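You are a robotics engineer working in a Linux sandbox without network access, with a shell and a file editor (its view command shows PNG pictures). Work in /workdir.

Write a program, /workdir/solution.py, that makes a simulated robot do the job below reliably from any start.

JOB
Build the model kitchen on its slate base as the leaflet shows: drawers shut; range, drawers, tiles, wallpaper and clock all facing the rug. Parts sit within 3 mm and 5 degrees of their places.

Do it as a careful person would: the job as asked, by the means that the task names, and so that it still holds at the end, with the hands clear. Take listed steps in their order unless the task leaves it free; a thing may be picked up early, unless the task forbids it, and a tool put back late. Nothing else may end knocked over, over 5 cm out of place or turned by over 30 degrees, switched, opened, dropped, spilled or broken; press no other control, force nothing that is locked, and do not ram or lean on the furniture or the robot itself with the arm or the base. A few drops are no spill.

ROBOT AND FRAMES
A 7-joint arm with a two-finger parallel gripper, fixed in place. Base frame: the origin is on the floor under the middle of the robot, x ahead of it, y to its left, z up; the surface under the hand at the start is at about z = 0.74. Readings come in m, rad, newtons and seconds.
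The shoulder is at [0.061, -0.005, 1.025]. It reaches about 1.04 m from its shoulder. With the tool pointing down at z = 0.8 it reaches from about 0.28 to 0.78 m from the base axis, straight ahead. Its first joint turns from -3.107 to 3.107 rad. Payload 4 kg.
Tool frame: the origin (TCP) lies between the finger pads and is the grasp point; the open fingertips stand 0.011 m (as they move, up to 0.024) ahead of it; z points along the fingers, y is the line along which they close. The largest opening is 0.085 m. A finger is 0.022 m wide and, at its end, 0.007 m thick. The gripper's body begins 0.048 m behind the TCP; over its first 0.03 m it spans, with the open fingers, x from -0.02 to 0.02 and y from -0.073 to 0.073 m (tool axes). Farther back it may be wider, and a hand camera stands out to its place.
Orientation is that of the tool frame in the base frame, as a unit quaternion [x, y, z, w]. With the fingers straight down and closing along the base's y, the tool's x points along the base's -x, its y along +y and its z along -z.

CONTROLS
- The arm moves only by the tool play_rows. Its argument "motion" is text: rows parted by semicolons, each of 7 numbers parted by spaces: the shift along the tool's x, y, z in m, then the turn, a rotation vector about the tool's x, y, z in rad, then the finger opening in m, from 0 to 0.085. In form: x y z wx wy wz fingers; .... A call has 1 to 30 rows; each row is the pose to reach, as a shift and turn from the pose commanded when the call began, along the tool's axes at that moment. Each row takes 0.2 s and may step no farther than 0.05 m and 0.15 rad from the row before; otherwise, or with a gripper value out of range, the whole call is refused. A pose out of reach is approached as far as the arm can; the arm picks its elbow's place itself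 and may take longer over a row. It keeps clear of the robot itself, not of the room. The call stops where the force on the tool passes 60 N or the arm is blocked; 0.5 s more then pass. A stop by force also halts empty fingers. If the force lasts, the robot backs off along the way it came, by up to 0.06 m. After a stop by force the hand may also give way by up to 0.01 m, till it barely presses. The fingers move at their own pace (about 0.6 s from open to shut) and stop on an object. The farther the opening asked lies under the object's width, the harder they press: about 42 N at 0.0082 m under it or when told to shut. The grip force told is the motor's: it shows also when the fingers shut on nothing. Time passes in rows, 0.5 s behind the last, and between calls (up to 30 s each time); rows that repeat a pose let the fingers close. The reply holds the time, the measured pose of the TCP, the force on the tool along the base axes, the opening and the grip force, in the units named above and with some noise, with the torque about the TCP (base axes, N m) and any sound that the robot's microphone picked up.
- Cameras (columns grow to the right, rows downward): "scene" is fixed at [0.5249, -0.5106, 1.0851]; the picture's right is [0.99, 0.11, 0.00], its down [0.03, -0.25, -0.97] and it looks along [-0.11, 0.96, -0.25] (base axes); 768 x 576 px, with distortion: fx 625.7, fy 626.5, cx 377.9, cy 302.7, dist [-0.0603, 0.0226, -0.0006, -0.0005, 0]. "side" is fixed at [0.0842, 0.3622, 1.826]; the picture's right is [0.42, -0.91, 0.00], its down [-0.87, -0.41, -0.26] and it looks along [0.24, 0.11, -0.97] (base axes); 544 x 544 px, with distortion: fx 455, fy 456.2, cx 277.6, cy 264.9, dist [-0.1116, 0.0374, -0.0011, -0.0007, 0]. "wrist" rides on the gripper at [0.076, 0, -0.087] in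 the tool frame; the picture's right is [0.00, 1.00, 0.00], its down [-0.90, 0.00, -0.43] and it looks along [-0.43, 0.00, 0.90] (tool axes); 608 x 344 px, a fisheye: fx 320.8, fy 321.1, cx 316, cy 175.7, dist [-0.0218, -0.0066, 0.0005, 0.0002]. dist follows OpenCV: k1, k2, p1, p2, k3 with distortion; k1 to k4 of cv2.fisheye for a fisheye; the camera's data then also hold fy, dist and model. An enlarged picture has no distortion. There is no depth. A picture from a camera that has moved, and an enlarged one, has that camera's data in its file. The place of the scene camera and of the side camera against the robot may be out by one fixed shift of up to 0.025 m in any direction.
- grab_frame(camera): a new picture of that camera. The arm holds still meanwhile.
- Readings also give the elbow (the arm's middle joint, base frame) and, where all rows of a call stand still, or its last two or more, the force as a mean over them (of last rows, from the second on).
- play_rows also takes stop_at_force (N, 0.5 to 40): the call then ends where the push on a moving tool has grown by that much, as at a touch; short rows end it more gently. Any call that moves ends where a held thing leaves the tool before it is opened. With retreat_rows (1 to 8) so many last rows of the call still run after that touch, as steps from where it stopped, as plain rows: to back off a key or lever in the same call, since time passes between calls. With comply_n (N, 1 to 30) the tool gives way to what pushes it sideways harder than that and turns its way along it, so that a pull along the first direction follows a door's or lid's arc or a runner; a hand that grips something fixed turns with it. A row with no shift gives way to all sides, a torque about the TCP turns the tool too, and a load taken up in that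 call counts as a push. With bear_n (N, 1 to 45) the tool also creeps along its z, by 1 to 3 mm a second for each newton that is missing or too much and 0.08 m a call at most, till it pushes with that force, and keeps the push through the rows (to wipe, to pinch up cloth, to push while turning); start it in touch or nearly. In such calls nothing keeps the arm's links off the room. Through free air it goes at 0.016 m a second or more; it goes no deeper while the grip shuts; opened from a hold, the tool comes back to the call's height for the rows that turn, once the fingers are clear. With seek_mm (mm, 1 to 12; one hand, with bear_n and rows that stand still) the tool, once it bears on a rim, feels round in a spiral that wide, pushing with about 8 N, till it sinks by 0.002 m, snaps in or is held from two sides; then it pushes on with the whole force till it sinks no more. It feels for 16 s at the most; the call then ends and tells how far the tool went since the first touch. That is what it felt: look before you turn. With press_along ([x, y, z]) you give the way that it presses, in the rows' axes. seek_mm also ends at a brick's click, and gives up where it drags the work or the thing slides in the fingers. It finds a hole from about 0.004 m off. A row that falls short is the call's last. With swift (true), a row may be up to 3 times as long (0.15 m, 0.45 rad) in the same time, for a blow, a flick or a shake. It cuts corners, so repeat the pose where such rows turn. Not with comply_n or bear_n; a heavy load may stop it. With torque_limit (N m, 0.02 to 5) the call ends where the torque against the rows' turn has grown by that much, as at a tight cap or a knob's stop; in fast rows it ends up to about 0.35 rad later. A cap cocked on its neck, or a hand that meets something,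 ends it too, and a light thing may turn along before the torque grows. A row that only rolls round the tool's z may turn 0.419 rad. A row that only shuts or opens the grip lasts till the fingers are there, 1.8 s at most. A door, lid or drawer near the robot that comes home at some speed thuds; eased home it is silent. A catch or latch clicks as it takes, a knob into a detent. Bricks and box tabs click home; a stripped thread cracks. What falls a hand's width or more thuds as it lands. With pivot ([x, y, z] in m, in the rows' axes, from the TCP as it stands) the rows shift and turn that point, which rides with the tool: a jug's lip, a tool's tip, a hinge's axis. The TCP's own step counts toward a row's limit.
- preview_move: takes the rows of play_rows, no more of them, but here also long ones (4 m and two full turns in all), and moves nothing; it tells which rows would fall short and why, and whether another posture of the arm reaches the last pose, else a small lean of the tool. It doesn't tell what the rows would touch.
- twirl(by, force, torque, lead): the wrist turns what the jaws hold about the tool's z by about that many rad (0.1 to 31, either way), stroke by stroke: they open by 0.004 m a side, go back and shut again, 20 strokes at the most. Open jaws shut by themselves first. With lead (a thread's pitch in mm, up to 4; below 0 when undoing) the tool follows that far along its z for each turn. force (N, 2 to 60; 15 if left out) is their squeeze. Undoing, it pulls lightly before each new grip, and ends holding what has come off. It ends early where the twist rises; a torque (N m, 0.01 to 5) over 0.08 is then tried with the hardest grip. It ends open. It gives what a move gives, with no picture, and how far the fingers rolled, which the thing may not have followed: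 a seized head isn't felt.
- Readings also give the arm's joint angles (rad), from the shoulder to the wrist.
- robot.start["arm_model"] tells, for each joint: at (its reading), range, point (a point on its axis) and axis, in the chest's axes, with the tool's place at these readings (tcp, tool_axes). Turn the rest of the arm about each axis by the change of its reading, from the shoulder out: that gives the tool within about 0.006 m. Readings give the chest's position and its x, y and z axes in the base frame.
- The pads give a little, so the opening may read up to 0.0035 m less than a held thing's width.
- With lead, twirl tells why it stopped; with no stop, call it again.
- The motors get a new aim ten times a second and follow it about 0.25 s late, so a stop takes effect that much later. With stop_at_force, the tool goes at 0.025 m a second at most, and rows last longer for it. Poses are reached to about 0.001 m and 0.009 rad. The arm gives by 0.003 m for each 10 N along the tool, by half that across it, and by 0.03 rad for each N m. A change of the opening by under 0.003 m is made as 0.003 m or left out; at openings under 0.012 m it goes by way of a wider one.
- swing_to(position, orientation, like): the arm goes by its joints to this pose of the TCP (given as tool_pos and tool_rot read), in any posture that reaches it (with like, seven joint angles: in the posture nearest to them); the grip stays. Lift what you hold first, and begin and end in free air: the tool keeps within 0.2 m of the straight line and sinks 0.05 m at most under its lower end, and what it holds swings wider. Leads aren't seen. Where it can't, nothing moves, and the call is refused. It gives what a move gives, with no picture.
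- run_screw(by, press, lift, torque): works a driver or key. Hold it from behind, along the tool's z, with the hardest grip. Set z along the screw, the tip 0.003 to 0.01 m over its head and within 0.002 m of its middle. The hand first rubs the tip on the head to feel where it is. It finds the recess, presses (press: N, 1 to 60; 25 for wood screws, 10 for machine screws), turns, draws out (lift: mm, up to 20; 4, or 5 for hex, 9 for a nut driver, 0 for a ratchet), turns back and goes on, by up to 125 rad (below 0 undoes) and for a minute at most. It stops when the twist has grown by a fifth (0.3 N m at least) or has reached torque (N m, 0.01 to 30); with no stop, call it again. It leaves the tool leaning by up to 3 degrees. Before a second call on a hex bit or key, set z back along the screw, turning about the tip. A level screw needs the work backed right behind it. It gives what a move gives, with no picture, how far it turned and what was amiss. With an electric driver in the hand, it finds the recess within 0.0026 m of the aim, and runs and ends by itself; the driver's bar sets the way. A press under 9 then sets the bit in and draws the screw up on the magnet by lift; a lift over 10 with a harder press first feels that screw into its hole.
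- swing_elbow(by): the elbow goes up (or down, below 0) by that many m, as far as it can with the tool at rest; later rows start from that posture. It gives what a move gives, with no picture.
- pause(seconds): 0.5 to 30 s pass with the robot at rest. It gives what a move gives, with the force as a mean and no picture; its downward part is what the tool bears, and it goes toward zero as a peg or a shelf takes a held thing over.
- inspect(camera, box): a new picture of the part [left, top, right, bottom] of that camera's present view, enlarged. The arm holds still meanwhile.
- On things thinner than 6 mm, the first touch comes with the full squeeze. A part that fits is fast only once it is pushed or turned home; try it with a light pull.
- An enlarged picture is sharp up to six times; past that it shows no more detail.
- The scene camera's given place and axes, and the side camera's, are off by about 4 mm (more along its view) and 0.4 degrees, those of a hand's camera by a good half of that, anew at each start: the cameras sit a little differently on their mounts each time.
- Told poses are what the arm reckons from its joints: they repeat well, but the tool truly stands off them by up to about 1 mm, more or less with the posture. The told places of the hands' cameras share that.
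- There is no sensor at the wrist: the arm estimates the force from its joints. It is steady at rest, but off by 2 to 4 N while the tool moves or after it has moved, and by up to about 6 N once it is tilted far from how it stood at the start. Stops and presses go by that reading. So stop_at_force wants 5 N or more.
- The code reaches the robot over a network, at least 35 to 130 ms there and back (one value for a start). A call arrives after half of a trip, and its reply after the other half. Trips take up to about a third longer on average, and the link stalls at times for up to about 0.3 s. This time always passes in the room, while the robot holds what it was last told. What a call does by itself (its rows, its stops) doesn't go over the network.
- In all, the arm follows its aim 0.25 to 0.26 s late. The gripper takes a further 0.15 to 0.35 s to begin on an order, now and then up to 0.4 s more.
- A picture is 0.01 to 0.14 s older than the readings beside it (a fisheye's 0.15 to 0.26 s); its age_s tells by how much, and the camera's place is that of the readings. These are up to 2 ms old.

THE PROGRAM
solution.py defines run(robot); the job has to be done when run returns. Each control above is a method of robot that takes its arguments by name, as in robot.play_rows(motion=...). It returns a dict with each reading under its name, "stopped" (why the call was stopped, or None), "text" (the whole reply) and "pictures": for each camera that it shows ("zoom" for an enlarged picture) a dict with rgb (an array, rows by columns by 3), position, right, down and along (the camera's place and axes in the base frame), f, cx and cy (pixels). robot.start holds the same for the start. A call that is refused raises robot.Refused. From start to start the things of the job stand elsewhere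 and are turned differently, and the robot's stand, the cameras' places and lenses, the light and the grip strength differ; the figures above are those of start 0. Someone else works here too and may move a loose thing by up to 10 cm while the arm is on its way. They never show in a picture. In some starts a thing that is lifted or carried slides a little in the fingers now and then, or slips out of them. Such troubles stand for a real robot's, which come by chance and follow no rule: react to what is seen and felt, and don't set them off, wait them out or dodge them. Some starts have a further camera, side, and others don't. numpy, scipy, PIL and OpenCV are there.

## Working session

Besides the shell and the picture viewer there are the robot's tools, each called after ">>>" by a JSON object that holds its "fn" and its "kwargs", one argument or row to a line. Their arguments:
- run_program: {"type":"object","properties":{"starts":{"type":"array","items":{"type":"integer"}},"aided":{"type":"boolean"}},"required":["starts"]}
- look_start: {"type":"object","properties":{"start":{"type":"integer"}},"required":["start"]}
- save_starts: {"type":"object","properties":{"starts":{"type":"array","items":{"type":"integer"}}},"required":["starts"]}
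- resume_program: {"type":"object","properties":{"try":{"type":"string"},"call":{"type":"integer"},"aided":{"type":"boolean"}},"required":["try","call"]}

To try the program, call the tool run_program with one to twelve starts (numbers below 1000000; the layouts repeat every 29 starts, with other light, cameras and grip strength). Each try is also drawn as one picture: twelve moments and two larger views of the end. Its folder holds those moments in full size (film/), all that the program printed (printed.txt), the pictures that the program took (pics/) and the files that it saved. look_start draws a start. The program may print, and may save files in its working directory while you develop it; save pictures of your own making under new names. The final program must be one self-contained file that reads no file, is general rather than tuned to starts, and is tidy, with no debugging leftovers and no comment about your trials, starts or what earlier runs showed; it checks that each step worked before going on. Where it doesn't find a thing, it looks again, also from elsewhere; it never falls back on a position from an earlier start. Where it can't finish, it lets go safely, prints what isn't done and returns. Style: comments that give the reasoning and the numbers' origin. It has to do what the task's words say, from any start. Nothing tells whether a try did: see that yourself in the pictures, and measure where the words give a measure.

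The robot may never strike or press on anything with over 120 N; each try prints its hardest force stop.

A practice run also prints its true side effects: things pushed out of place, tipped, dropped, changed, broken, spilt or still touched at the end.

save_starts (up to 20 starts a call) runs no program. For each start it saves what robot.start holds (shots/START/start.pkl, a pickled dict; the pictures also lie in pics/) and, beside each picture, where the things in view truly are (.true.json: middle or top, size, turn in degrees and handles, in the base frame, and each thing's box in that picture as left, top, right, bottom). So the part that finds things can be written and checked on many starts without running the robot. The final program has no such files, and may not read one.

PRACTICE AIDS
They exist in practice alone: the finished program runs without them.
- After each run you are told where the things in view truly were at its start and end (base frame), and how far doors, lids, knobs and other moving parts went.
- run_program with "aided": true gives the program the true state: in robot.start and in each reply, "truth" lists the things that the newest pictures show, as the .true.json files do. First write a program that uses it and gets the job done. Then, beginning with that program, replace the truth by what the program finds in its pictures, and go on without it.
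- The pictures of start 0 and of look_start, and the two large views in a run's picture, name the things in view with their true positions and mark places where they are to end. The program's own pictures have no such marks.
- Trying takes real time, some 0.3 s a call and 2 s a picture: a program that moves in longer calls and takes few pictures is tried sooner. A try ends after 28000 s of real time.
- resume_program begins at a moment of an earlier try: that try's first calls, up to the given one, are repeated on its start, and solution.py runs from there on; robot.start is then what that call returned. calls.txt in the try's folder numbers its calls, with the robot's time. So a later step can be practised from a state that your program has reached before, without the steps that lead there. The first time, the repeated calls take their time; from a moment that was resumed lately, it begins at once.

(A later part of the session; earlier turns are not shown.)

```bash
cd /workdir && sed -n 12,36p src/c_view.py; cat src/d_parts.py src/e_world.py
```

```text
        self.blockers = [(hand_shape(round(opening / MM))[1], self.tool)]
        self.f, self.centre = picture["f"], np.array([picture["cx"], picture["cy"]])
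        self.rgb = picture["rgb"]
        self.picture = picture  # DEV
        self.size = np.array(self.rgb.shape[1::-1])
        # Logarithms make an edge's strength independent of the light; the two colour
        # differences count double as shadows hardly show in them.
        r, g, b = cv2.split(np.log(cv2.GaussianBlur(self.rgb.astype(np.float32), (0, 0), 0.7) + 12))
        self.tones = cv2.merge([(r + g + b) / 3, 1.5 * (r - g), 1.0 * (g - b)])
        self.fields = {}

    @property
    def camera(self):
        return self.told @ self.mount

    @property
    def eye(self):
        return self.camera[:3, 3]

    def project(self, X):
        Y = apply(inv(self.camera), X)
        return self.f * Y[..., :2] / np.maximum(Y[..., 2:], 1e-3) + self.centre

    def rays(self, u):
        u = np.atleast_2d(u)


# ---------------------------------------------------------------- the kit, as measured in pictures
# Each part has its origin under its middle, x along its width and its front towards -y.

def band(x0, x1, y0, y1, bright=True):
    """The long edges of a stripe painted on the plane z = 0."""
    corners = [(x0, y0, 0), (x1, y0, 0), (x1, y1, 0), (x0, y1, 0)][::1 if bright else -1]
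    return [(a, b, EZ) for a, b in zip(corners, corners[1:] + corners[:1]) if np.abs(np.subtract(a, b)).max() > 3]


def ring(x, y, r, bright):
    a = np.linspace(0, 2 * np.pi, 33)[::1 if bright else -1]
    corners = np.c_[x + r * np.cos(a), y + r * np.sin(a), 0 * a]
    return [(p, q, EZ) for p, q in zip(corners, corners[1:])]


def hole(x, r):
    """The dark mouth of a hole in the underside."""
    return [(p, q, -EZ) for p, q, _ in ring(x, 0, r, True)]


def peg(x, y, z, height, radius):
    return lathe([(radius, z), (radius, z + height - 2.5), (0.72 * radius, z + height)], x, y, 12)


BASE_HEIGHT = 21.5 * MM
PEG_ROW, TILE_SLOT, WALL_SLOT = 13.2, 43.55, 63.5


def base_shape():
    """The base, with its origin on top: two slots, the joints of the slates and the rug's rings."""
    paint = band(-125.6, 125.6, WALL_SLOT - 3.8, WALL_SLOT + 3.8, False) + band(-95.7, 95.7, TILE_SLOT - 3.25, TILE_SLOT + 3.25, False)
    for y, x0, x1 in ((24.6, -130, 130), (-8.4, -130, 130), (-41.4, -130, -15), (-41.4, 48, 130)):
        paint += band(x0, x1, y - 0.74, y + 0.74)
    for first, y0, y1 in ((-83.2, 27, 34), (-110, -6, 22), (-83.2, -39, -10), (-110, -72, -44)):
        for x in np.arange(first, 130, 50.93):
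            if y0 > -10 or not -15 < x < 48:
                paint += band(x - 0.74, x + 0.74, y0, y1)
    for k in range(7):
        paint += ring(16, -44.7, 26.5 - 3 * k, k % 2 == 0)
    pegs = [peg(s * x, PEG_ROW, 0, 7, r) for x, r in ((40.4, 4.2), (81, 3.2), (113, 3.2)) for s in (1, -1)]
    return Shape([box(-134.8, 134.8, -74.4, 74.4, -BASE_HEIGHT / MM, 0)] + pegs, paint, 4)


def carcass_shape():
    sides = [box(-29, -25.5, -23.5, 23.5, 0, 68.6), box(25.5, 29, -23.5, 23.5, 0, 68.6), box(-25.5, 25.5, 20.5, 23.5, 0, 68.6)]
    boards = [box(-25.5, 25.5, -23.5, 20.5, *z) for z in ((0, 9.1), (26.1, 28.6), (45.6, 48.1), (65.1, 68.6))]
    return Shape(sides + boards + [peg(x, -2.3, 68.6, 4.4, 3) for x in (-16, 16)])


def drawer_shape():
    return Shape([box(-27.3, 27.3, -23.5, -19.5, 0, 17.2), box(-24.6, -21.6, -19.5, 23.5, 0, 15.7), box(21.6, 24.6, -19.5, 23.5, 0, 15.7),
                  box(-21.6, 21.6, 20.5, 23.5, 0, 15.7), box(-21.6, 21.6, -19.5, 20.5, 0, 2)])


def range_shape():
    return Shape([box(-66.2, 66.2, -23.8, 25.5, 0, 70.8)] + [peg(x, 0.2, 70.8, 5.8, 3) for x in (-42, 6.2, 45.2)], step=3)


def mantel_shape():
    return Shape([box(-102.5, 102.5, -10, 10, 7, 13.6), box(-98.5, 98.5, -7, 7, 0, 7), box(56, 66, -2.85, 1.45, 13.6, 19.6),
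                  peg(-65.5, -0.7, 13.6, 6, 2.7), peg(-20, -0.7, 13.6, 6, 2.7)], step=3)


def clock_shape():
    """A drum on a foot; only the front has the dark dial."""
    a = np.arange(25) * np.pi / 12
    dial = np.c_[12.2 * np.cos(a), np.full(25, -6.1), 20.4 - 12.2 * np.sin(a)]
    drum = lathe([(14, -6), (14, 6)])[:, [0, 2, 1]] + [0, 0, 20.4]
    return Shape([drum, box(-10.9, 10.9, -6.85, 6.85, 0, 7.7)], [(p, q, -EY) for p, q in zip(dial, dial[1:])])


def leaflet_shape():
    """An A3 sheet with a printed frame, leaning back over its foot plate; the origin is under its lower edge."""
    sheet = pose((0, 0, 5), turn(EX * 60 * DEG))
    frame = band(-201.5, -200.5, 7, 250, False) + band(200.5, 201.5, 7, 250, False) + band(-201, 201, 6.8, 7.8, False)
    return Shape([apply(sheet, box(-210, 210, 0, 300, -3, 0)), box(-203, 203, 10, 192, 0, 4)],
                 [(*apply(sheet, (a, b)), sheet[:3, 2]) for a, b, _ in frame], 8)


class Kind:
    """A sort of thing: its shape, its tones against the table's, and how often it looks the same in a turn."""

    def __init__(self, name, shape, colour=(0, 0, 0), turns=1):
        self.name, self.shape, self.colour, self.turns = name, shape, np.array(colour), turns
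        self.upright = flat(0, 0, -shape.lo[2])

    def rests(self):
        """The ways in which it can lie on a level surface, from upright to upside down."""
        faces, middle, poses = ConvexHull(self.shape.corners).equations, self.shape.middle, [self.upright]
        for down in {ROUND: (EY,), 2: (EY, EX), 1: (EY, -EY, EX, -EX)}[self.turns] + (EZ,):
            # It lies on the face of its hull that is under its middle.
            *normal, offset = min(faces[faces[:, :3] @ down > 0.1], key=lambda f: -(f[:3] @ middle + f[3]) / (f[:3] @ down))
            R = Rotation.align_vectors([-EZ, np.cross(down, EZ) + EX * down[2]], [normal, np.cross(down, EZ) + EX * down[2]], [1e3, 1])[0].as_matrix()
            poses.append(pose(-(R @ middle) * [1, 1, 0] - EZ * offset, R))
        return poses


ROUND = 0
BASE = Kind("base", base_shape(), (-0.3, 0, -0.05))
CARCASS = Kind("carcass", carcass_shape(), (-0.14, 0.28, 0.31))
DRAWER = Kind("drawer", drawer_shape(), (-0.22, 0.15, 0.11))
WORKTOP = Kind("worktop", Shape([box(-28.9, 28.9, -25.4, 25.4, 0, 7.6)], hole(-16, 3.5) + hole(16, 3.5)), (-0.67, -0.03, -0.09), 2)
RANGE = Kind("range", range_shape(), (-0.66, -0.08, -0.1))
SCONES = Kind("scone board", Shape([lathe([(17, 0), (17, 9.5)])], hole(0, 3.7), vague=[lathe([(13.5, 9.5), (12.5, 18)], sides=12)]), (-0.3, 0.29, 0.26), ROUND)
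LID = Kind("hotplate lid", Shape([lathe([(15, 0), (15, 4)]), lathe([(15.5, 4), (15.5, 9.1), (12, 10), (7, 10.7), (1, 11)])], hole(0, 3.7)),
           (0, 0.02, 0.04), ROUND)
TILES = Kind("tile panel", Shape([box(-95, 95, -3, 3, 0, 131)], step=4))
MANTEL = Kind("mantel", mantel_shape(), (-0.12, 0.22, 0.3))
PLANT = Kind("plant", Shape([lathe([(8, 0), (9.5, 15.6)])], vague=[lathe([(5, 15.6), (9, 26), (4, 35)], sides=12)]), (-0.7, -0.1, 0.06), ROUND)
VASE = Kind("vase", Shape([lathe([(7.6, 0), (9.2, 7), (7.5, 13), (3.5, 17.5)]), lathe([(3.5, 17.5), (3.5, 20)])]),
            (-0.35, -0.6, -0.23), ROUND)
CLOCK = Kind("clock", clock_shape(), (-0.14, 0.23, 0.38))
WALL = Kind("wallpaper wall", Shape([box(-124.5, 124.5, -3.5, 3.5, 0, 196)], step=4))
RACK = Kind("rack", Shape([box(-90, 90, -18.5, -3.5, 0, 24), box(-90, 90, 3.5, 38.5, 0, 24), box(-90, 90, 46.5, 61.5, 0, 24)], step=4))
# The two panels stand in the rack's slots, whose floors are 5 mm up; the wall leans back a little.
IN_RACK = {TILES: flat(0, 0, 5 * MM), WALL: pose((0, 42.5 * MM, 5 * MM), turn(EX * -1.5 * DEG))}
FULL_RACK = Kind("full rack", Shape([solid / MM for solid in RACK.shape.solids]
                                    + [apply(T, kind.shape.corners) / MM for kind, T in IN_RACK.items()], step=6), (-0.2, 0, 0))
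LEAFLET = Kind("leaflet", leaflet_shape(), (0.1, -0.02, -0.05))
# The spares of another job lie beside the kit; the nuts look much like the lids.
NUT = Kind("nut", Shape([lathe([(12.4, 0), (12.4, 8), (10.7, 14), (6.2, 18.5), (1, 20)])]), (0.05, 0.02, 0.03), ROUND)
HINGE = Kind("hinge", Shape([box(-12, 12, -62, 62, 0, 10), box(-17, 17, 56, 80, 0, 30)], step=4), (-0.65, -0.29, -0.08))

# Large things first: what is found is ruled out as a place for the smaller ones.
STOCK = {RANGE: 1, CARCASS: 2, MANTEL: 1, DRAWER: 6, WORKTOP: 2, HINGE: 2, SCONES: 1, VASE: 1, PLANT: 1, CLOCK: 1, LID: 2, NUT: 4}

# Where the pads may pinch: the closing axis and the block between them (mm). The first is the best.
PINCHES = {
    CARCASS: [(EX, box(-29, 29, -8, 8, 46, 66)), (EY, box(-8, 8, -23.5, 23.5, 45, 68))],
    DRAWER: [(EX, box(-27.3, 27.3, -23.5, -19.5, 2, 16)), (EY, box(-8, 8, -23.5, 23.5, 2, 15)), (EX, box(-24.6, 24.6, -4, 12, 2, 15))],
    WORKTOP: [(EX, box(-28.9, 28.9, -8, 8, 2, 7.6)), (EY, box(-8, 8, -25.4, 25.4, 2, 7.6))],
    RANGE: [(EY, box(x - 8, x + 8, -25.2, 25.5, 48, 70)) for x in (0, -35, 35)],
    SCONES: [(EX, box(-17, 17, -3, 3, 2, 9.5))],
    LID: [(EX, box(-15.5, 15.5, -3, 3, 3, 9))],
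    TILES: [(EY, box(x - 8, x + 8, -3, 3, 120, 131)) for x in (0, -30, 30)],
    MANTEL: [(EY, box(x - 8, x + 8, -9.8, 9.8, 7, 13.6)) for x in (0, -40, 40, -80, 80)],
    PLANT: [(EX, box(-9.5, 9.5, -3, 3, 8, 15.6))],
    VASE: [(EX, box(-9.4, 9.4, -3, 3, 4, 10))],
    CLOCK: [(EY, box(-8, 8, -6.85, 6.85, 2, 7.7)), (EX, box(-14, 14, -5, 5, 16, 24))],
    WALL: [(EY, box(x - 8, x + 8, -3.5, 3.5, 185, 196)) for x in (15, -30, 40)],
}


# ---------------------------------------------------------------- what stands where, and ways through it

class Trouble(Exception):
    """A step did not go as planned."""


class Thing:
    def __init__(self, kind, T):
        self.kind, self.shape, self.T = kind, kind.shape, T
        self.place = None  # its number in PLACES once it is built in

    @property
    def centre(self):
        return apply(self.T, self.shape.middle)

    @property
    def body(self):
        return self.shape, self.T


SIGHT = CAMERA[:3, :3] @ unit(np.array([0, -0.16, 1]))  # the middle of what the fingers leave free
GAZES = np.array([(0, 0, 0, side, -lean, roll) for lean in np.arange(-0.45, 1.1, 0.1) for side in np.arange(-3, 4) * 0.2
                  for roll in np.arange(-6, 7) * 0.47])
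GAZE_AXES = np.array([from_polar(gaze)[:3, :3] for gaze in GAZES])
CRUISE_MARGIN = 12 * MM
SWEEP = np.array([0.5, 1, 1, 0.2, 0.2, 0.13])  # how far a unit of each polar number moves the hand's corners


def lowest(bodies):
    return min(apply(T, shape.corners)[:, 2].min() for shape, T in bodies)


class World:
    def __init__(self):
        self.things = []
        self.fences = {}  # planes (inward normal, a point) beyond which the room is unknown
        self.random = np.random.default_rng(0)

    def add(self, kind, T):
        self.things.append(Thing(kind, T))
        return self.things[-1]

    def all(self, kind):
        return [thing for thing in self.things if thing.kind is kind]

    def bodies(self, *but):
        return [thing.body for thing in self.things if thing not in but]

    def clearance(self, bodies, limit, but=()):
        """The least gap between these bodies and the other things, or `limit` if all are wider."""
        others = self.bodies(*but)
        centres = np.array([apply(T, shape.middle) for shape, T in others]).reshape(-1, 3)
        radii = np.array([shape.radius for shape, _ in others])
        for shape, T in bodies:
            corners = apply(T, shape.corners)
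            limit = min(limit, *(((corners - point) @ normal).min() for normal, point in self.fences.values()), np.inf)
            away = np.linalg.norm(centres - centres.clip(corners.min(0), corners.max(0)), axis=1) - radii
            for k in np.flatnonzero(away < max(limit, 0)):
                limit = gap(shape, T, *others[k], limit)
        return limit

    def route(self, start, goal, load, floor, but=()):
        """Legs of tool poses that take the load (shapes with their poses in the tool frame) to the goal.

        Legs are straight in polar numbers, so they curve round the robot. Trees of legs grow from
        both ends, first upwards, until a free leg joins them.
        """
        def at(T):
            return [(shape, T @ G) for shape, G in load]

        def unwound(T):
            c, q = polar(T), joints(T)
            return c if q is None else np.r_[c[:5], q[6] + wrap(c[5] - q[6])]

        ends = np.array([unwound(start), unwound(goal)])
        tight = np.array([self.clearance(at(T), CRUISE_MARGIN, but) for T in (start, goal)]) - MM
        low = np.array([lowest(at(T)) for T in (start, goal)]) - 2 * MM

        def leg(a, b):
            count = int(np.linalg.norm((b - a) * SWEEP) / 0.012) + 1
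            return a + (b - a) * (np.arange(1, count + 1) / count)[:, None]

        def free(a, b):
            for c in self.random.permutation(leg(a, b)):
                # Where an end is tight or low, the way may be so too, but only close to that end.
                T, gone = from_polar(c), np.linalg.norm((c - ends) * SWEEP, axis=1)
                margin = min(CRUISE_MARGIN, *(tight + 0.1 * gone))
                if joints(T) is None and gone[0] > 0.03 or lowest(at(T)) < min(floor, *(low + 0.3 * gone)):
                    return False
                if self.clearance(at(T), margin, but) < margin:
                    return False
            return True

        trees = [[ends[0]]], [[ends[1]]]
        way = list(ends) if free(*ends) else None
        for k in range(600 * (way is None)):
            mine, theirs = trees[k % 2], trees[1 - k % 2]
            path = mine[0] if k < 12 else mine[self.random.integers(len(mine))]
            step = np.array([0, 0, 0.04 * (1 + k // 2), 0, 0, 0])
            if k >= 12:
                easy = np.r_[path[-1][0], 0.5, 1.05, 0, 0, path[-1][5]]
                step = self.random.random(6) * (easy - path[-1]) + self.random.normal(0, 0.08 * self.random.random(), 6) / SWEEP
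            path = path + [path[-1] + step]
            if free(*path[-2:]):
                mine.append(path)
                near = sorted(theirs, key=lambda other: np.linalg.norm((other[-1] - path[-1]) * SWEEP))[:6]
                other = next((other for other in near if free(path[-1], other[-1])), None)
                if other is not None:
                    way = (path + other[::-1])[::1 - 2 * (k % 2)]
                    break
        if way is None:
            raise Trouble("no free way")
        legs = []
        while len(way) > 1:
            k = next(k for k in range(len(way) - 1, 0, -1) if k == 1 or free(way[0], way[k]))
            legs.append([from_polar(c) for c in leg(way[0], way[k])[::-2][::-1]])
            way = way[k:]
        return legs

    def viewpoint(self, points, far, towards, start, floor, but=()):
        """A free tool pose that shows the points from about `far` away, in about the direction `towards`."""
        X = points.mean(0)
        axes = turn(EZ * polar(pose(X))[0]) @ GAZE_AXES
        cost = np.arccos(np.clip(axes @ SIGHT @ -unit(towards), -1, 1))
        cost += 0.08 * np.abs(GAZES[:, 5] - polar(start)[5]) + 0.15 * np.hypot(GAZES[:, 3], GAZES[:, 4])
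        stretches = 1.12 ** np.arange(8)
        cost = cost[:, None] + np.log(stretches)
        best, least = None, np.inf
        for k, j in zip(*np.unravel_index(np.argsort(cost, axis=None), cost.shape)):
            if cost[k, j] > min(least, 2.5):
                break
            eye = X - axes[k] @ SIGHT * far * stretches[j]
            T = pose(eye - axes[k] @ CAMERA[:3, 3], axes[k])
            bodies = [(hand(WIDE_OPEN), T)]
            if T[2, 3] < floor or joints(T) is None or lowest(bodies) < floor:
                continue
            if self.clearance(bodies, 2 * CRUISE_MARGIN) > 1.5 * CRUISE_MARGIN:
                hidden = np.zeros(len(points), bool)
                for shape, U in self.bodies(*but):
                    hidden |= shape.hides(apply(inv(U), points), apply(inv(U), eye))
                if cost[k, j] + 2 * hidden.mean() < least:
                    best, least = T, cost[k, j] + 2 * hidden.mean()
        if best is None:
            raise Trouble("no place to look from")
        return best
```

```bash
cd /workdir && cat src/f_find.py src/g_scout.py
```

```text
# ---------------------------------------------------------------- telling things in pictures

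def best_views(shape, T, views, others, count):
    X = apply(T, shape.p[::1 + len(shape.p) // 40])
    worth = np.array([view.shows(X, others).mean() ** 2 * view.f / np.linalg.norm(view.eye - X.mean(0)) for view in views])
    return [views[k] for k in np.argsort(-worth)[:count] if worth[k] > 0.1 * worth.max()]


def level_slack(T, shift, yaw, rise=0.0):
    """Slack (see refine) of a thing that stays on a level surface, on whichever side it rests."""
    up = np.abs(T[2, :3])
    return np.r_[shift * np.sqrt(np.maximum(1 - up ** 2, 0)) + rise * up, yaw * up]


def overlaps(shape, T, others):
    """Whether its outline on the table runs into another thing's; the base may lie under it, and then has to."""
    corners = apply(T, shape.corners)
    outline, raised = cv2.convexHull(corners[:, :2].astype(np.float32)), corners[:, 2].min() > TABLE + 0.8 * BASE_HEIGHT
    for other, U in others:
        theirs = cv2.convexHull(apply(U, other.corners[other.corners @ U[2, :3] + U[2, 3] < TABLE + 0.04])[:, :2].astype(np.float32))
        if (theirs is not None and cv2.intersectConvexConvex(outline * 1000, theirs * 1000)[0] > 60) != (raised and other is BASE.shape):
            return True
    return False


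def off_hue(kind, tones, table_tones):
    """How far tones are from this kind's hue, which is counted from the table's. Full sun washes hues out."""
    hue, seen, glare = kind.colour[1:], (tones - table_tones)[..., 1:], np.clip((tones[..., 0] - 4.9) / 0.4, 0, 1)
    depth = np.clip(seen @ hue / (hue @ hue + 1e-6), 0.75 - 0.55 * glare, 1.3)
    return np.maximum(np.linalg.norm(seen - depth[..., None] * hue, axis=-1) - 0.07 - 0.1 * glare, 0)


def off_colour(kind, T, views, table_tones, others):
    """How much the colour within the outline speaks against this kind; brightness counts against the table round it."""
    shape, random, offs = kind.shape, np.random.default_rng(0), []
    inside = apply(T, shape.middle + 0.75 * np.sqrt(random.random((60, 1))) * (random.choice(shape.p, 60) - shape.middle))
    outside = lathe([(shape.radius + 0.012, TABLE)], *apply(T, shape.middle)[:2])
    for view in views:
        spots = inside[view.shows(inside, others)], outside[view.shows(outside, [*others, (shape, T)])]
        if all(map(len, spots)):
            tones, table = (np.median(view.sample(view.tones, view.project(X))[:, 0], 0) for X in spots)
            offs.append(0.6 * off_hue(kind, tones, table_tones) + 0.08 * np.clip(abs(tones[0] - table[0] - kind.colour[0]) - 0.35, 0, 1))
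    return np.median(offs) if offs else 0.1


def sightings(kind, chart, table_tones, others, count, rest=None, facing=None):
    """Likely poses of that kind of thing on the chart, each with a grade from 0 to about 0.9."""
    shape, rest = kind.shape, kind.upright if rest is None else rest
    spins = kind.turns != ROUND or abs(rest[2, 2]) < 0.9
    width, depth, _ = np.ptp(apply(rest, shape.corners), axis=0)
    # From above a thing is easily taken the wrong way round, a nearly square one also sideways.
    ways = np.arange(0, 2 * np.pi, np.pi / 2 if abs(width - depth) < 0.15 * width else np.pi) if spins and kind.turns != 2 else [0]
    blur = min(width, depth, 0.04) / 4 / chart.cell
    handicap = 0.6 * off_hue(kind, cv2.GaussianBlur(np.where(chart.seen[..., None], chart.tones, table_tones), (0, 0), blur), table_tones)
    found = []
    for score, place in chart.candidates(shape, rest, 2 * np.pi / max(kind.turns, 1) * spins, handicap):
        poses = [place @ spin(EZ * way) @ rest for way in ways]
        poses = [T for T in poses if chart.covers(apply(T, shape.corners), 0.03) and not overlaps(shape, T, others)]
        poses = [T for T in poses if facing is None or unit(facing - T[:3, 3]) @ T[:3, 1] < -0.2]
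        views = best_views(shape, poses[0], chart.views, others, 3 if shape.radius < 0.1 else 6) if poses else []
        if not views:
            continue
        if shape.radius > 0.15:  # its long edges say little about where it stands along them
            shifts = [np.outer(spaced(0.09, 0.003), T[:3, 0]) for T in poses]
            poses = [moved(T, s[search(shape, [T], s, views, 0.003, others).argmax()]) for T, s in zip(poses, shifts)]
        T, share, _ = max((refine(shape, T, views, (4, 3, 2, 1.5, 1.2), level_slack(T, 5 * MM, 0.15 * spins), others) for T in poses),
                          key=lambda fit: fit.evidence)
        found.append(((score + share) / 2 - off_colour(kind, T, views, table_tones, others), T))
        if len(found) == count:
            break
    return sorted(found, key=lambda sighting: -sighting[0])


# ---------------------------------------------------------------- moving about and taking stock

TALLEST = 1.015  # the leaflet's top is at 1.004
OVER_PARTS = TABLE + 0.09  # no loose part is higher than 77 mm
SURE, LIKELY, POSSIBLE = 0.66, 0.5, 0.33  # grades: parts get 0.55 to 0.9, bare table and shadows under 0.45


def around(X, half, count=3):
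    """A level square of points."""
    steps = np.linspace(-half, half, count)
    return X + np.array([(x, y, 0) for x in steps for y in steps])


class Scout:
    """Moves the hand through the free room, and finds out with its camera what stands where."""

    def __init__(self, robot):
        self.robot, self.arm, self.world = robot, Arm(robot), World()
        self.floor = TALLEST  # the hand stays above this between tasks
        self.held, self.hold = None, None  # the thing in the fingers and its pose in the tool frame
        self.base, self.table, self.table_tones = None, None, None

    def load(self):
        openings = [self.arm.opening] if self.held or abs(self.arm.opening - self.arm.grip) < 3 * MM else [self.arm.opening, self.arm.grip]
        return [(hand(opening), np.eye(4)) for opening in openings] + ([(self.held.shape, self.hold)] if self.held else [])

    def move(self, poses, **options):
        if not self.arm.follow(poses, **options):
            log("STOP", self.arm.reply["joint angles"], joints(poses[-1]), polar(poses[-1]), apart(poses[-1], self.arm.tool))  # DEV
            raise Trouble(f"the arm stopped ({self.arm.stop})")

    def go(self, goal):
        if np.abs(self.arm.reply["joint angles"][2]) > 1 or min(self.arm.reply["joint angles"][k] for k in (1, 3, 5)) < 0:
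            log("UNFOLD", self.arm.reply["joint angles"])  # DEV
            self.unfold(polar(self.arm.aim)[0])
        way = sum(self.world.route(self.arm.aim, goal, self.load(), self.floor), [])
        for stretch in np.array_split(way, 1 + len(way) // 9):
            self.move(stretch)
            # The arm lets its elbow drift sideways, which would cost reach.
            if abs(self.arm.reply["joint angles"][2]) > 0.35:
                before = self.arm.reply["joint angles"][2]  # DEV
                self.arm.note(self.robot.swing_elbow(by=0.2))
                log("  elbow", before, self.arm.reply["joint angles"]) if abs(before) > 0.7 or abs(self.arm.reply["joint angles"][2]) > 0.3 else None  # DEV

    def look(self, points, far, towards=EZ, half=1.0, but=()):
        self.go(self.world.viewpoint(points, far, towards, self.arm.aim, self.floor, but))
        return self.arm.picture(points.mean(0), half)

    def looks(self, wishes):
        """Takes those of the looks that the arm can get to."""
        views = []
        for wish in wishes:
            try:
                views.append(self.look(*wish))
            except Trouble as trouble:
                log("look skipped:", trouble)  # DEV
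                continue
        return views

    def unfold(self, bearing):
        """Lifts the hand and brings the arm into the posture that joints() plans with."""
        self.arm.follow([moved(self.arm.aim, EZ * max(1.1 - self.arm.aim[2, 3], 0))])
        T = from_polar([bearing, 0.48, 1.1, 0, -0.3, 0])
        self.arm.note(self.robot.swing_to(position=T[:3, 3].tolist(), like=joints(T).tolist(),
                                          orientation=Rotation.from_matrix(T[:3, :3]).as_quat().tolist()))
        self.arm.aim = T

    def find_base(self):
        """Looks for the base where the fixed camera is aimed, then ever farther to both sides."""
        scene = self.robot.start["pictures"]["scene"]
        bearing = polar(pose(scene["position"] + scene["along"] * (TABLE - scene["position"][2]) / scene["along"][2]))[0]
        self.world.things.append(Thing(Kind("scene camera", Shape([box(-80, 80, -80, 80, -350, 80)], step=20)), pose(scene["position"])))
        self.unfold(bearing)
        for offset in (0, 1.1, -1.1):
            middle = np.clip(bearing + offset, -2.4, 2.4)
            spots = [from_polar([middle + aside, 0.53, TABLE, 0, 0, 0]) for aside in (-0.45, 0, 0.45)]
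            views = self.looks((around(T[:3, 3], 0.1), 0.4, EZ + 0.3 * T[:3, 0]) for T in spots)
            chart = Chart(views, flat(*SHOULDER, middle) @ flat(0.15, -0.6, 0), (0.7, 1.2), cell=2.5 * MM)
            for _, place in chart.candidates(BASE.shape, BASE.upright, 2 * np.pi, 0)[:2]:
                # The camera's mount is not known yet, so one view is fitted on its own, in all six ways.
                poses = [place @ spin(EZ * way) @ BASE.upright for way in (0, np.pi)]
                view = best_views(BASE.shape, poses[0], views, (), 1)
                T, share, _ = max((refine(BASE.shape, T, view, (6, 5, 4, 3, 2, 1.5, 1.5), (0.01,) * 3 + (0.02, 0.02, 0.05)) for T in poses),
                                  key=lambda fit: fit.share)
                if share > 0.5:
                    return flat(*T[:2, 3], TABLE + BASE_HEIGHT, yaw_of(T)), views
        raise Trouble("the base was not found")

    def calibrate(self, B, views, gazes):
        """Adds views of the base from all sides, and works out from them where the camera truly sits on the hand."""
        for far, lean, side, roll in gazes:
            R = from_polar([polar(B)[0], 0, 0, side, -lean, roll])[:3, :3]
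            T = pose(B[:3, 3] - R @ (CAMERA[:3, 3] + far * SIGHT), R)
            T = moved(T, EZ * max(self.floor + 0.015 - T[2, 3], 0))
            if joints(T) is not None and self.world.clearance([(hand(WIDE_OPEN), T)], 0.02) > CRUISE_MARGIN:
                self.go(T)
                views.append(self.arm.picture(B[:3, 3], 0.16))
        self.arm.mount[:], B, agreed = calibrate(BASE.shape, B, views)
        log("calibrated", agreed, self.arm.mount[:3, 3] / MM, turn_of(self.arm.mount) / DEG, B[:3, 3] / MM, yaw_of(B) / DEG)  # DEV
        if agreed < 4:
            raise Trouble("the views of the base do not agree")
        return B

    def fence(self, name, inward, offset):
        self.world.fences[name] = self.base.T[:3, :3] @ inward, apply(self.base.T, -np.multiply(inward, offset))

    def take_stock(self):
        """Finds the tall things from high up, looks behind them, and then finds the loose parts."""
        B, views = self.find_base()
        self.base = self.world.add(BASE, self.calibrate(B, views, [(0.35, 0, 0, roll) for roll in (1.3, 2.6, -1.3, -2.6)]))
        B = pose((*self.base.T[:2, 3], TABLE), self.base.T[:3, :3])
        # The kit lies within half a metre of the base; the room beyond that is never looked at.
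        self.fence("left", EX, 0.59)
        self.fence("right", -EX, 0.59)
        self.fence("back", -EY, 0.3)
        area = B @ flat(-0.6, -0.21, 0), (1.14, 0.62)
        row = (-0.45, -0.27, -0.09, 0.09, 0.27, 0.43)
        spots = [(x, -0.04, 0) for x in row] + [(x, 0.2, 0) for x in row[::-1]] + [(x, 0.22, 0.1) for x in (-0.3, -0.05, 0.25)]
        views += self.looks((around(apply(B, spot), 0.08), 0.36, EZ - 8 * spot[2] * B[:3, 1]) for spot in spots)
        chart = Chart(views, *area, self.world.bodies(), 2 * MM)
        self.table_tones = np.median(chart.tones[chart.seen], 0)
        for kind in (FULL_RACK, LEAFLET):
            found = sightings(kind, chart, self.table_tones, self.world.bodies(), 6, facing=SHOULDER)
            log(kind.name, [(round(g, 2), apply(inv(B), T[:3, 3])[:2] / MM) for g, T in found])  # DEV
            if not found or found[0][0] < POSSIBLE:
                raise Trouble(f"the {kind.name} was not found")
            if kind is FULL_RACK:
                for part, T in {RACK: np.eye(4), **IN_RACK}.items():
                    self.world.add(part, found[0][1] @ T)
            else:  # its foot stands on the table, so the room's wall is no nearer than that
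                self.fence("back", -EY, apply(inv(B) @ self.world.add(kind, found[0][1]).T, kind.shape.corners)[:, 1].max())
        self.floor = OVER_PARTS
        # Only views from another distance tell a shift of the camera from a tilt.
        self.base.T = self.calibrate(self.base.T, views, [(0.19, 0, 0, roll) for roll in (0, 1.4, 2.8, -1.4, -2.8)])
        views += self.look_behind(views, apply(B, [(x, y, 0.01) for x in np.arange(-0.48, 0.43, 0.02) for y in np.arange(-0.16, 0.39, 0.02)]))
        self.arm.tag = "examine"  # DEV
        self.find(STOCK, Chart(views, *area, self.world.bodies()))
        for _ in range(2):
            if all(self.missing(kind) <= 0 for kind in STOCK if kind not in (NUT, HINGE)):
                break
            self.comb(STOCK, B @ flat(-0.52, -0.19, 0), (0.96, 0.58))
        # What things stand on is table, and a table is convex.
        feet = np.vstack([apply(T, shape.corners) for shape, T in self.world.bodies()])
        self.table = ConvexHull(feet[feet[:, 2] < TABLE + 0.01, :2]).equations

    def look_behind(self, views, points):
        """Further views of those points that fewer than two views show."""
        bodies, more = self.world.bodies(), []
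        points = np.array([X for X in points if not overlaps(VASE.shape, pose(X), bodies)])
        shown = sum(view.shows(points, bodies, 20) & (np.linalg.norm(points - view.eye, axis=1) < 0.55) for view in views)
        for _ in range(6):
            missed = points[shown < 2]
            near = np.linalg.norm(missed[:, None] - missed, axis=2) < 0.09
            if not len(missed) or near.sum(1).max() < 6:
                break
            patch = missed[near[near.sum(1).argmax()]]
            aside = unit(self.world.random.normal(size=3))
            for view in self.looks([(patch, 0.28, EZ + 0.3 * aside)]):
                more.append(view)
                shown = shown + view.shows(points, bodies, 20)
            shown = shown + 0.5 * (np.linalg.norm(points - patch.mean(0), axis=1) < 0.09)  # gives up on what stays hidden
        return more

    def comb(self, kinds, corner, size, fallen=False):
        """Searches an area with fresh views from close by, each from a side of its own."""
        xs, ys = (np.linspace(0, s, 2 * int(np.ceil(s / 0.17)) + 1)[1::2] for s in size)
        spots = [apply(corner, (x, y, 0.01)) for k, y in enumerate(ys) for x in xs[::1 - 2 * (k % 2)]]
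        spots = [X for X in spots if not overlaps(VASE.shape, pose(X), [thing.body for thing in self.world.all(LEAFLET)])]
        spots *= 3 if len(spots) == 1 else 1
        sides = [turn(EZ * a) @ EX for a in self.world.random.uniform(0, 7) + 2.2 * np.arange(len(spots))]
        views = self.looks((around(X, 0.07), 0.26, EZ + 0.3 * side) for X, side in zip(spots, sides))
        self.find(kinds, Chart(views, corner @ flat(-0.03, -0.03, 0), np.add(size, 0.06), self.world.bodies(), 1.2 * MM), fallen)

    def recover_from(self, kind, X, fallen):
        """Finds a part again that was last known to be at X: round there, farther off, then all over the table."""
        B, wanted = pose((*self.base.T[:2, 3], TABLE), self.base.T[:3, :3]), self.missing(kind) - 1
        areas = [(pose((X[0] - half, X[1] - half, TABLE)), (2 * half, 2 * half)) for half in (0.08, 0.16)[1 - fallen:]]
        for corner, size in areas + [(B @ flat(-0.52, -0.19, 0), (0.96, 0.58))]:
            self.comb([kind], corner, size, fallen)
            if self.missing(kind) <= wanted:
                return

    def candidates(self, kind, chart, count, fallen):
        """Graded poses of that kind of thing; what has fallen may lie on any side, and on the base too."""
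        bodies = self.world.bodies()
        rests = [moved(rest, EZ * z) for z in (0, BASE_HEIGHT) for rest in kind.rests] if fallen else [kind.upright]
        return sorted((find for rest in rests for find in sightings(kind, chart, self.table_tones, bodies, count, rest)), key=lambda find: -find[0])

    def missing(self, kind):
        return STOCK[kind] - len(self.world.all(kind))

    def find(self, kinds, chart, fallen=False):
        """Adds what is missing of these kinds to the world, after a closer look where there is doubt."""
        for kind in kinds:
            if self.missing(kind) <= 0:
                continue
            for grade, T in self.candidates(kind, chart, 2 if fallen else self.missing(kind) + 4, fallen)[:self.missing(kind) + 4]:
                if self.missing(kind) <= 0 or grade < POSSIBLE or overlaps(kind.shape, T, self.world.bodies()):
                    continue
                seen, first = kind, grade  # DEV
                seen = kind
                if kind in (NUT, HINGE):
                    if grade < 0.45:
                        continue
                elif grade < SURE or kind is LID or fallen:
                    grade, seen, T = self.examine(kind, T, fallen)
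                log(f"{kind.name} {first:.2f} -> {seen.name} {grade:.2f}", apply(inv(self.base.T), T[:3, 3])[:2] / MM)  # DEV
                if grade > LIKELY or seen in (NUT, HINGE) and grade > 0.4:
                    self.world.add(seen, T)

    def examine(self, kind, T, fallen):
        """Looks at a doubtful find from close by; returns the grade, kind and pose that suit it best."""
        X, radius, bodies = apply(T, kind.shape.middle), kind.shape.radius, self.world.bodies()
        across = np.cross(EZ, unit(X - SHOULDER))
        views = self.looks((around(X, radius / 2), 0.2 + radius, EZ + side * across, radius + 0.04) for side in (-0.3, 0.3))
        chart = Chart(views, pose(X - radius - 0.025), (2 * radius + 0.05,) * 2, bodies, MM)
        rivals = [rival for rival in STOCK if self.missing(rival) > 0 and 0.6 < rival.shape.radius / radius < 1.6]
        found = [(grade, rival, U) for rival in rivals for grade, U in self.candidates(rival, chart, 2, fallen)]
        log("  rivals", [(r.name, round(g, 2), U[2, :] * [1, 1, 1, 1000]) for g, r, U in sorted(found, key=lambda find: -find[0])[:3]])  # DEV
        grade, kind, T = max(found, key=lambda find: find[0], default=(0, kind, T))
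        # Lying on another side it may have much the same outline; the finer edges within it decide.
        poses = [U for g, rival, U in found if rival is kind and g > grade - 0.15 and fallen]
        fits = [refine(kind.shape, U, views, (2, 1.2, 0.8, 0.6), level_slack(U, 2 * MM, 0.05), bodies) for U in poses]
        log("  sides", [(f.T[2, :3], round(f.share, 2), round(f.evidence / MM)) for f in fits]) if fits else None  # DEV
        return grade, kind, max(fits, key=lambda fit: fit.evidence).T if fits else T
```

```bash
cd /workdir && cat src/h_grasp.py src/i_hand.py
```

```text
# ---------------------------------------------------------------- choosing a grasp

TIP_CLEARANCE = 1.8 * MM  # over what a part stands on; the tool truly stands up to 1 mm off its told pose
SKEWS = np.arange(-32, 33, 4) * DEG  # for things that the hand reaches only when it leans across the pads
PAD_WIDTH, PAD_LENGTH, PAD_THICKNESS = 22 * MM, 37.5 * MM, 7 * MM


class Grasp(NamedTuple):
    cost: float
    G: np.ndarray  # the tool's pose in the part's frame
    axis: np.ndarray  # the part's axis that the pads close along
    width: float
    openings: tuple  # to come with, the roomiest first
    skew: float  # of the pads against the faces; the part turns by that once it is free to


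def grasps(kind, ups, skews=(0,), pinches=None):
    """Ways to take a part that keep the fingertips off what it stands on; `ups` are the part's axes that point up."""
    found = []
    for number, (axis, block) in enumerate(pinches or PINCHES[kind]):
        lo, hi = block.min(0) * MM, block.max(0) * MM
        middle, width = (lo + hi) / 2, (hi - lo) @ axis
        faces = np.array(list(itertools.product(*(np.linspace(a, b, 2 if k else 5) for a, b, k in zip(lo, hi, axis))))) - middle
        for pitch, skew in itertools.product(np.arange(-180, 180, 7.5) * DEG, skews):
            z = turn(axis * pitch) @ -EZ
            R = np.c_[np.cross(axis, z), axis, z] @ turn(EX * skew)
            lean = max(np.arccos(np.clip(-R[:, 2] @ up, -1, 1)) for up in ups)
            if lean > 61 * DEG:
                continue
            x, y, z = (faces @ R).T
            # A skewed hand dips one fingertip the deeper the wider it opens, so it opens only just enough.
            openings = tuple(min(w, WIDE_OPEN) for w in (np.ptp(y) + np.array([0.012, 0.006]) if skew else width + np.array([0.02, 0.009])))
            aside = np.arange(-12, 13) * MM
            depth = np.full(len(aside), z.max() + 3 * MM)
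            for up in ups:
                ux, uy, uz = up @ R
                room = middle @ up - (kind.shape.corners @ up).min() - TIP_CLEARANCE - PAD_WIDTH / 2 * abs(ux)
                depth = np.minimum(depth, (room + aside * ux - (openings[-1] / 2 + PAD_THICKNESS) * abs(uy)) / -uz)
            inside = np.minimum(PAD_WIDTH / 2 - np.abs(x - aside[:, None]), depth[:, None] - z)
            inside = np.clip(np.minimum(inside, PAD_LENGTH + z - depth[:, None]) / (3 * MM), 0, 1)
            cover = np.minimum(*(inside[:, faces @ axis * side > 0].mean(1) for side in (1, -1)))
            k = np.argmax(cover - 2 * np.abs(aside))
            if cover[k] > 0.15:
                G = pose(middle + R @ [aside[k], 0, depth[k] - fingertip(width)], R)
                cost = 0.6 * lean + 0.5 * (1 - cover[k]) + 0.12 * number + 2 * abs(skew)
                found += [Grasp(cost, G @ spin(EZ * flip), axis, width, openings, -skew if flip else skew) for flip in (0, np.pi)]
    return sorted(found, key=lambda grasp: grasp.cost)


def alike(kind, T):
    """The poses in which the thing looks just as it does in this one."""
    return [T @ spin(EZ * a) for a in np.linspace(0, 2 * np.pi, (kind.turns or 24) if abs(T[2, 2]) > 0.9 else 1, endpoint=False)]


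def strain(T):
    """How near the arm is to its limits there; infinite beyond them."""
    q = joints(T)
    if q is None:
        return np.inf
    return 0.05 * abs(q[6]) + 0.5 * max(abs(q[6]) - 2.6, 0) + 0.5 * max(0.7 - q[3], 0) + max(0.5 - q[5], 0) + max(0.2 - q[1], 0)


class Plan(NamedTuple):
    cost: float
    grasp: Grasp
    source: np.ndarray  # the part's pose, turned to suit the grasp if it looks the same that way
    target: np.ndarray
    opening: float  # at the source
    release: float  # opening at the target


def easiest(world, thing, poses, grasp, openings, way):
    """Among these poses of the thing, the one where the grasp is easiest to make; `way` lists shifts that the hand comes by."""
    best = np.inf, None, None
    strains = [max(strain(moved(T @ grasp.G, shift)) for shift in (way[0], way[-1])) for T in poses]
    for k in np.argsort(strains):
        for number, opening in enumerate(openings):
            if strains[k] + 0.1 * number >= best[0]:
                break
            hands = [(hand(opening), moved(poses[k] @ grasp.G, shift)) for shift in way]
            if lowest(hands) < TABLE + MM or min(gap(*body, thing.shape, poses[k], MM) for body in hands) < MM:
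                continue
            room = world.clearance(hands, 10 * MM, [thing])
            cost = strains[k] + 0.1 * number + 0.6 * (1 - room / (10 * MM))
            if room > 1.2 * MM and cost < best[0]:
                best = cost, poses[k], opening
    return best


STRAIGHT_UP = np.outer([0, 0.012, 0.025, 0.04, 0.06, 0.085], EZ)


def feasible(world, thing, T, options):
    """The best few of the grasps that can be made on the thing at that pose."""
    good = (grasp for grasp in options if easiest(world, thing, alike(thing.kind, T), grasp, grasp.openings, STRAIGHT_UP)[1] is not None)
    return list(itertools.islice(good, 12))


def plan_move(world, thing, source, target, options, way=STRAIGHT_UP):
    """The best of the grasps that suits both ends, or None."""
    best = None
    for grasp in options:
        if best and grasp.cost >= best.cost:
            break
        first = easiest(world, thing, alike(thing.kind, source), grasp, grasp.openings, STRAIGHT_UP)
        if first[1] is None or best and grasp.cost + first[0] >= best.cost:
            continue
        second = easiest(world, thing, alike(thing.kind, target), aligned(grasp), grasp.width + np.array([0.012, 0.006]), way)
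        if second[1] is not None and not (best and grasp.cost + first[0] + second[0] >= best.cost):
            best = Plan(grasp.cost + first[0] + second[0], grasp, first[1], second[1], first[2], second[2])
    return best


def aligned(grasp):
    """The grasp as it is once the part has turned flat against the pads."""
    tip = pose(EZ * (fingertip(grasp.width) - 8 * MM))
    return grasp._replace(G=grasp.G @ tip @ spin(EX * -grasp.skew) @ inv(tip), skew=0.0)


# ---------------------------------------------------------------- taking and setting down

SQUEEZE = 9 * MM  # under a part's width; gives the hardest grip
TOUCH = 8.0  # N; the estimate of the force wanders by 4 N while the arm moves
SEEN = 0.5  # share of its edges that must show of a thing; chance gives up to 0.45
CLOSE_FIT = (2.5, 2, 1.5, 1, 0.8, 0.8)


class Lost(Trouble):
    """A thing is not where it was thought to be."""

    def __init__(self, thing, how, fallen=False):
        super().__init__(f"the {thing.kind.name} {how}")
        self.thing, self.fallen = thing, fallen


def traced(shape, T, view, others):
    """A copy of the shape with just those edges that this picture shows, exactly where it shows them.

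    Fitted to a later picture, it tells how the thing has moved free of the model's own errors.
    """
    i, _, normal, offset, weight, _ = view.match(shape, T, 0.8 * MM, others)
    trace = copy.copy(shape)
    trace.p, trace.sharp, trace.planes = shape.p.copy(), np.zeros(len(shape.p), bool), []
    trace.p[i] += (normal * offset[:, None]) @ T[:3, :3]
    trace.sharp[i] = weight > 0.3
    return trace


def pad_slack(hold, shift, twist):
    """Slack (see refine) of a held thing, which can only slide and turn between the pads."""
    axis = np.abs(hold[1, :3])
    return np.r_[shift * np.sqrt(np.maximum(1 - axis ** 2, 0)) + 0.2 * MM * axis, twist * axis + 0.002]


class Handler(Scout):
    """Takes things, carries them and sets them down, checking each step with the wrist camera."""

    def __init__(self, robot):
        super().__init__(robot)
        self.trace = None  # the held thing's edges as they were last seen
        self.way_back = []  # the poses by which the hand came in among the things

    def picture(self, X, half):
        view = self.arm.picture(X, half)
        if self.held:
            view.blockers.append((self.held.shape, view.tool @ self.hold))
        return view

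    def view_of(self, thing, margin=0.012):
        return self.picture(thing.centre, min(thing.shape.radius + margin, 0.12))

    def fit(self, thing, views, T=None, rise=0.7 * MM, reaches=CLOSE_FIT):
        T = thing.T if T is None else T
        spins = thing.kind.turns != ROUND or abs(T[2, 2]) < 0.9
        fit = refine(thing.shape, T, views, reaches, level_slack(T, 3 * MM, 0.06 * spins, rise), self.world.bodies(thing))
        log(f"  fit#{len(SAVED) - 1} {thing.kind.name} {fit.share:.2f} {fit.length / MM:.0f}", (fit.T[:3, 3] - T[:3, 3]) / MM, f"{yaw_of(fit.T @ inv(T)) / DEG:.1f}")  # DEV
        SAVED[-1].setdefault("fits", []).append((thing.kind.name, fit.T))  # DEV
        return fit

    def study(self, thing):
        """Measures a loose thing and its neighbours from two sides, which also tells its front from its back."""
        shape, front = thing.shape, -thing.T[:3, 1] if thing.kind.turns == 1 else np.cross(EZ, unit(thing.centre - SHOULDER))
        self.arm.tag = "study"  # DEV
        views = self.looks((around(thing.centre, shape.radius / 2), 0.17 + shape.radius, EZ + side * front, shape.radius + 0.04, [thing])
                           for side in (0.6, -0.6))
        poses = [thing.T] + [thing.T @ pose(shape.middle, turn(thing.T[2, :3] * np.pi)) @ pose(-shape.middle)] * (thing.kind.turns == 1)
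        fit = max((self.fit(thing, views, T, 0, (4, 3) + CLOSE_FIT) for T in poses), key=lambda fit: fit.evidence)
        if fit.share < SEEN:
            raise Lost(thing, "has been moved")
        thing.T = fit.T
        for other in self.world.things:
            if other is not thing and other.kind in STOCK and other.place is None and np.linalg.norm(other.centre - thing.centre) < 0.11:
                fit = self.fit(other, views, rise=0)
                if fit.share > 0.65 and fit.length > 5 * other.shape.radius:
                    other.T = fit.T

    def enter(self, T, **options):
        """A straight move in among the things, noted so that it can be undone."""
        self.way_back.append(self.arm.aim)
        self.move([T], **options)

    def back_out(self):
        while self.way_back:
            self.move([self.way_back.pop()], stride=0.02)

    def reach_for(self, thing, plan):
        """Brings the open fingers round the thing, looking at it again from each step on the way."""
        G, thing.T, views = plan.grasp.G, plan.source, []
        self.arm.tag = "take"  # DEV
        self.arm.grip = plan.opening
        self.go(moved(thing.T @ G, STRAIGHT_UP[-1]))
        above = apply(thing.T, thing.shape.corners)[:, 2].max() + 8 * MM - lowest([(hand(plan.opening), thing.T @ G)])
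        for height in (min(above, 0.055), 0, None):
            views.append(self.view_of(thing))
            last = self.fit(thing, views[-1:], rise=0)
            if last.share < SEEN or apart(last.T, thing.T)[0] > 3 * MM:
                raise Lost(thing, "has been moved")
            thing.T = self.fit(thing, views).T
            if height is not None:
                self.enter(moved(thing.T @ G, EZ * height), **({} if height else {"stop_at_force": TOUCH}))

    def take(self, thing, plan):
        grasp = plan.grasp
        self.reach_for(thing, plan)
        self.arm.set_grip(grasp.width - SQUEEZE)
        view = self.view_of(thing)
        log("  gripped", round(self.arm.opening / MM, 1), grasp.width / MM, self.arm.reply["grasp_force"], self.arm.force)  # DEV
        if abs(self.arm.opening - grasp.width) > 3.5 * MM:
            raise Lost(thing, "is not in the fingers", True)
        if grasp.skew:
            hold = self.seek_hold(thing.shape, view, inv(aligned(grasp).G), (-8, -4, 0, 4), self.world.bodies(thing)).T
        else:  # it still stands on the table, which fixes its height and tilt
            fit = self.fit(thing, [view], rise=0)
            if fit.share < SEEN:
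                raise Lost(thing, "has tipped in the fingers", True)
            hold = inv(view.tool) @ fit.T
        self.world.things.remove(thing)
        self.held, self.hold, self.way_back = thing, hold, []
        self.trace = traced(thing.shape, view.tool @ hold, view, self.world.bodies())
        self.move([moved(self.arm.aim, STRAIGHT_UP[-1])])

    def seek_hold(self, shape, view, hold, slides, others):
        """The best fit in the tool frame, after sliding by about one of `slides` (mm) and turning either way."""
        tries = [moved(spin(EY * twist * DEG) @ hold, EZ * slide * MM) for slide in slides for twist in (0, -5, 5, -10, 10)]
        fit = max((refine(shape, view.tool @ T, [view], (2, 1.5, 1, 0.6, 0.4, 0.4), pad_slack(hold, 2 * MM, 0.04), others) for T in tries),
                  key=lambda fit: fit.share)
        SAVED[-1].setdefault("fits", []).append((self.held.kind.name, fit.T)) if self.held else None  # DEV
        return fit._replace(T=inv(view.tool) @ fit.T)

    def check_hold(self):
        """Notices whether the held thing has slid in the fingers, and by how much."""
        shape, others = self.held.shape, self.world.bodies()
        view = self.arm.picture(apply(self.arm.tool @ self.hold, shape.middle), min(shape.radius + 0.012, 0.12))
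        if self.arm.opening < self.arm.grip + 3 * MM:
            raise Trouble(f"the {self.held.kind.name} has slipped out of the fingers")
        still = refine(self.trace, view.tool @ self.hold, [view], (0.4,), pad_slack(self.hold, 0.1 * MM, 0.001), others)
        log(f"  held#{len(SAVED) - 1} {still.share:.2f}")  # DEV
        if still.share < 0.6:
            slid = self.seek_hold(self.trace, view, self.hold, (0, 2.5, 5, 7.5, 10), others)
            if slid.share > still.share + 0.15:
                D = slid.T @ inv(self.hold)  # DEV
                log(f"SLID {slid.share:.2f}", D[:3, 3] / MM, turn_of(D) / DEG)  # DEV
                self.hold = slid.T

    def steer(self, T, **options):
        """Moves the held thing to that pose, counting from where it is measured to be."""
        now = self.arm.tool @ self.hold
        small = apart(now, T)[1] < 0.008  # the arm would leave out such a turn
        self.enter(moved(self.arm.aim, T[:3, 3] - now[:3, 3]) if small else T @ inv(self.hold), **options)

    def error(self, T):
        """How far the held thing is from that pose."""
        return (self.arm.tool @ self.hold)[:3, 3] - T[:3, 3]

    def lower(self, T):
        """Lowers the held thing to that pose and returns by how much it stays above it."""
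        self.steer(moved(T, EZ * -0.5 * MM), pressing=True, stride=0.005)
        self.arm.pause()
        log("  lowered", self.error(T) / MM, self.arm.force)  # DEV
        return self.error(T)[2]

    def release(self, opening):
        thing, self.held = self.held, None
        thing.T = self.arm.tool @ self.hold
        self.world.things.append(thing)
        self.arm.set_grip(opening)

    def withdraw(self, thing, T):
        """Lifts the open hand off the thing, and measures on the way how that has come to rest."""
        views, self.way_back = [], []
        for height in (0.035, 0.05):
            self.move([moved(self.arm.aim, EZ * height)])
            views.append(self.view_of(thing))
        fit = self.fit(thing, views, T, 2 * MM, (4, 3) + CLOSE_FIT)
        if fit.share < SEEN:
            raise Lost(thing, "did not stay where it was put", True)
        thing.T = fit.T

    def set_down(self, T, opening):
        thing = self.held
        self.arm.tag = "stage"  # DEV
        self.go(moved(T @ inv(self.hold), STRAIGHT_UP[-1]))
        for height in (0.025, 0.006):
            self.check_hold()
            self.steer(moved(T, EZ * height))
        self.lower(T)
        self.release(opening)
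        self.withdraw(thing, T)
        thing.T = moved(thing.T, EZ * (T[2, 3] - thing.T[2, 3]))

    def free_spots(self, thing, rest):
        """Places on the table with room for the thing, the roomiest and handiest first; its front faces the robot."""
        found = []
        for x, y in itertools.product(np.arange(-0.4, 0.4, 0.02), np.arange(-0.16, 0.2, 0.02)):
            X = apply(self.base.T, (x, y, -BASE_HEIGHT))
            T = flat(*X, polar(pose(X))[0] - np.pi / 2) @ rest
            if (apply(T, thing.shape.corners)[:, :2] @ self.table[:, :2].T + self.table[:, 2]).max() < 0:
                room = self.world.clearance([(thing.shape, T)], 0.04, [thing])
                if room > 8 * MM:
                    found.append((abs(polar(T)[1] - 0.52) + 0.2 * np.linalg.norm(X - thing.centre) - 10 * room, T))
        spots = []
        for _, T in sorted(found, key=lambda entry: entry[0]):
            if len(spots) < 5 and all(apart(T, other)[0] > 0.05 for other in spots):
                spots.append(T)
        return spots

    def put_aside(self):
        """Sets the held thing down on the table, the right way up."""
        thing, G = self.held, inv(self.hold)
        thing.T = self.arm.tool @ self.hold
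        grasp = Grasp(0, G, None, self.arm.opening, (), 0)
        rest = max(thing.kind.rests, key=lambda rest: rest[2, :3] @ thing.T[2, :3] + 0.5 * rest[2, 2])
        for spot in self.free_spots(thing, rest):
            poses = [pose(spot[:3, 3], turn(EZ * yaw) @ spot[:3, :3]) for yaw in np.arange(8) * np.pi / 4]
            poses = [T for T in poses if self.world.clearance([(thing.shape, T)], 0.01) > 5 * MM]
            _, T, opening = easiest(self.world, thing, poses, grasp, grasp.width + np.array([0.012, 0.006]), STRAIGHT_UP)
            if T is not None:
                return self.set_down(T, opening)
        raise Trouble(f"no room to set the {thing.kind.name} down")
```

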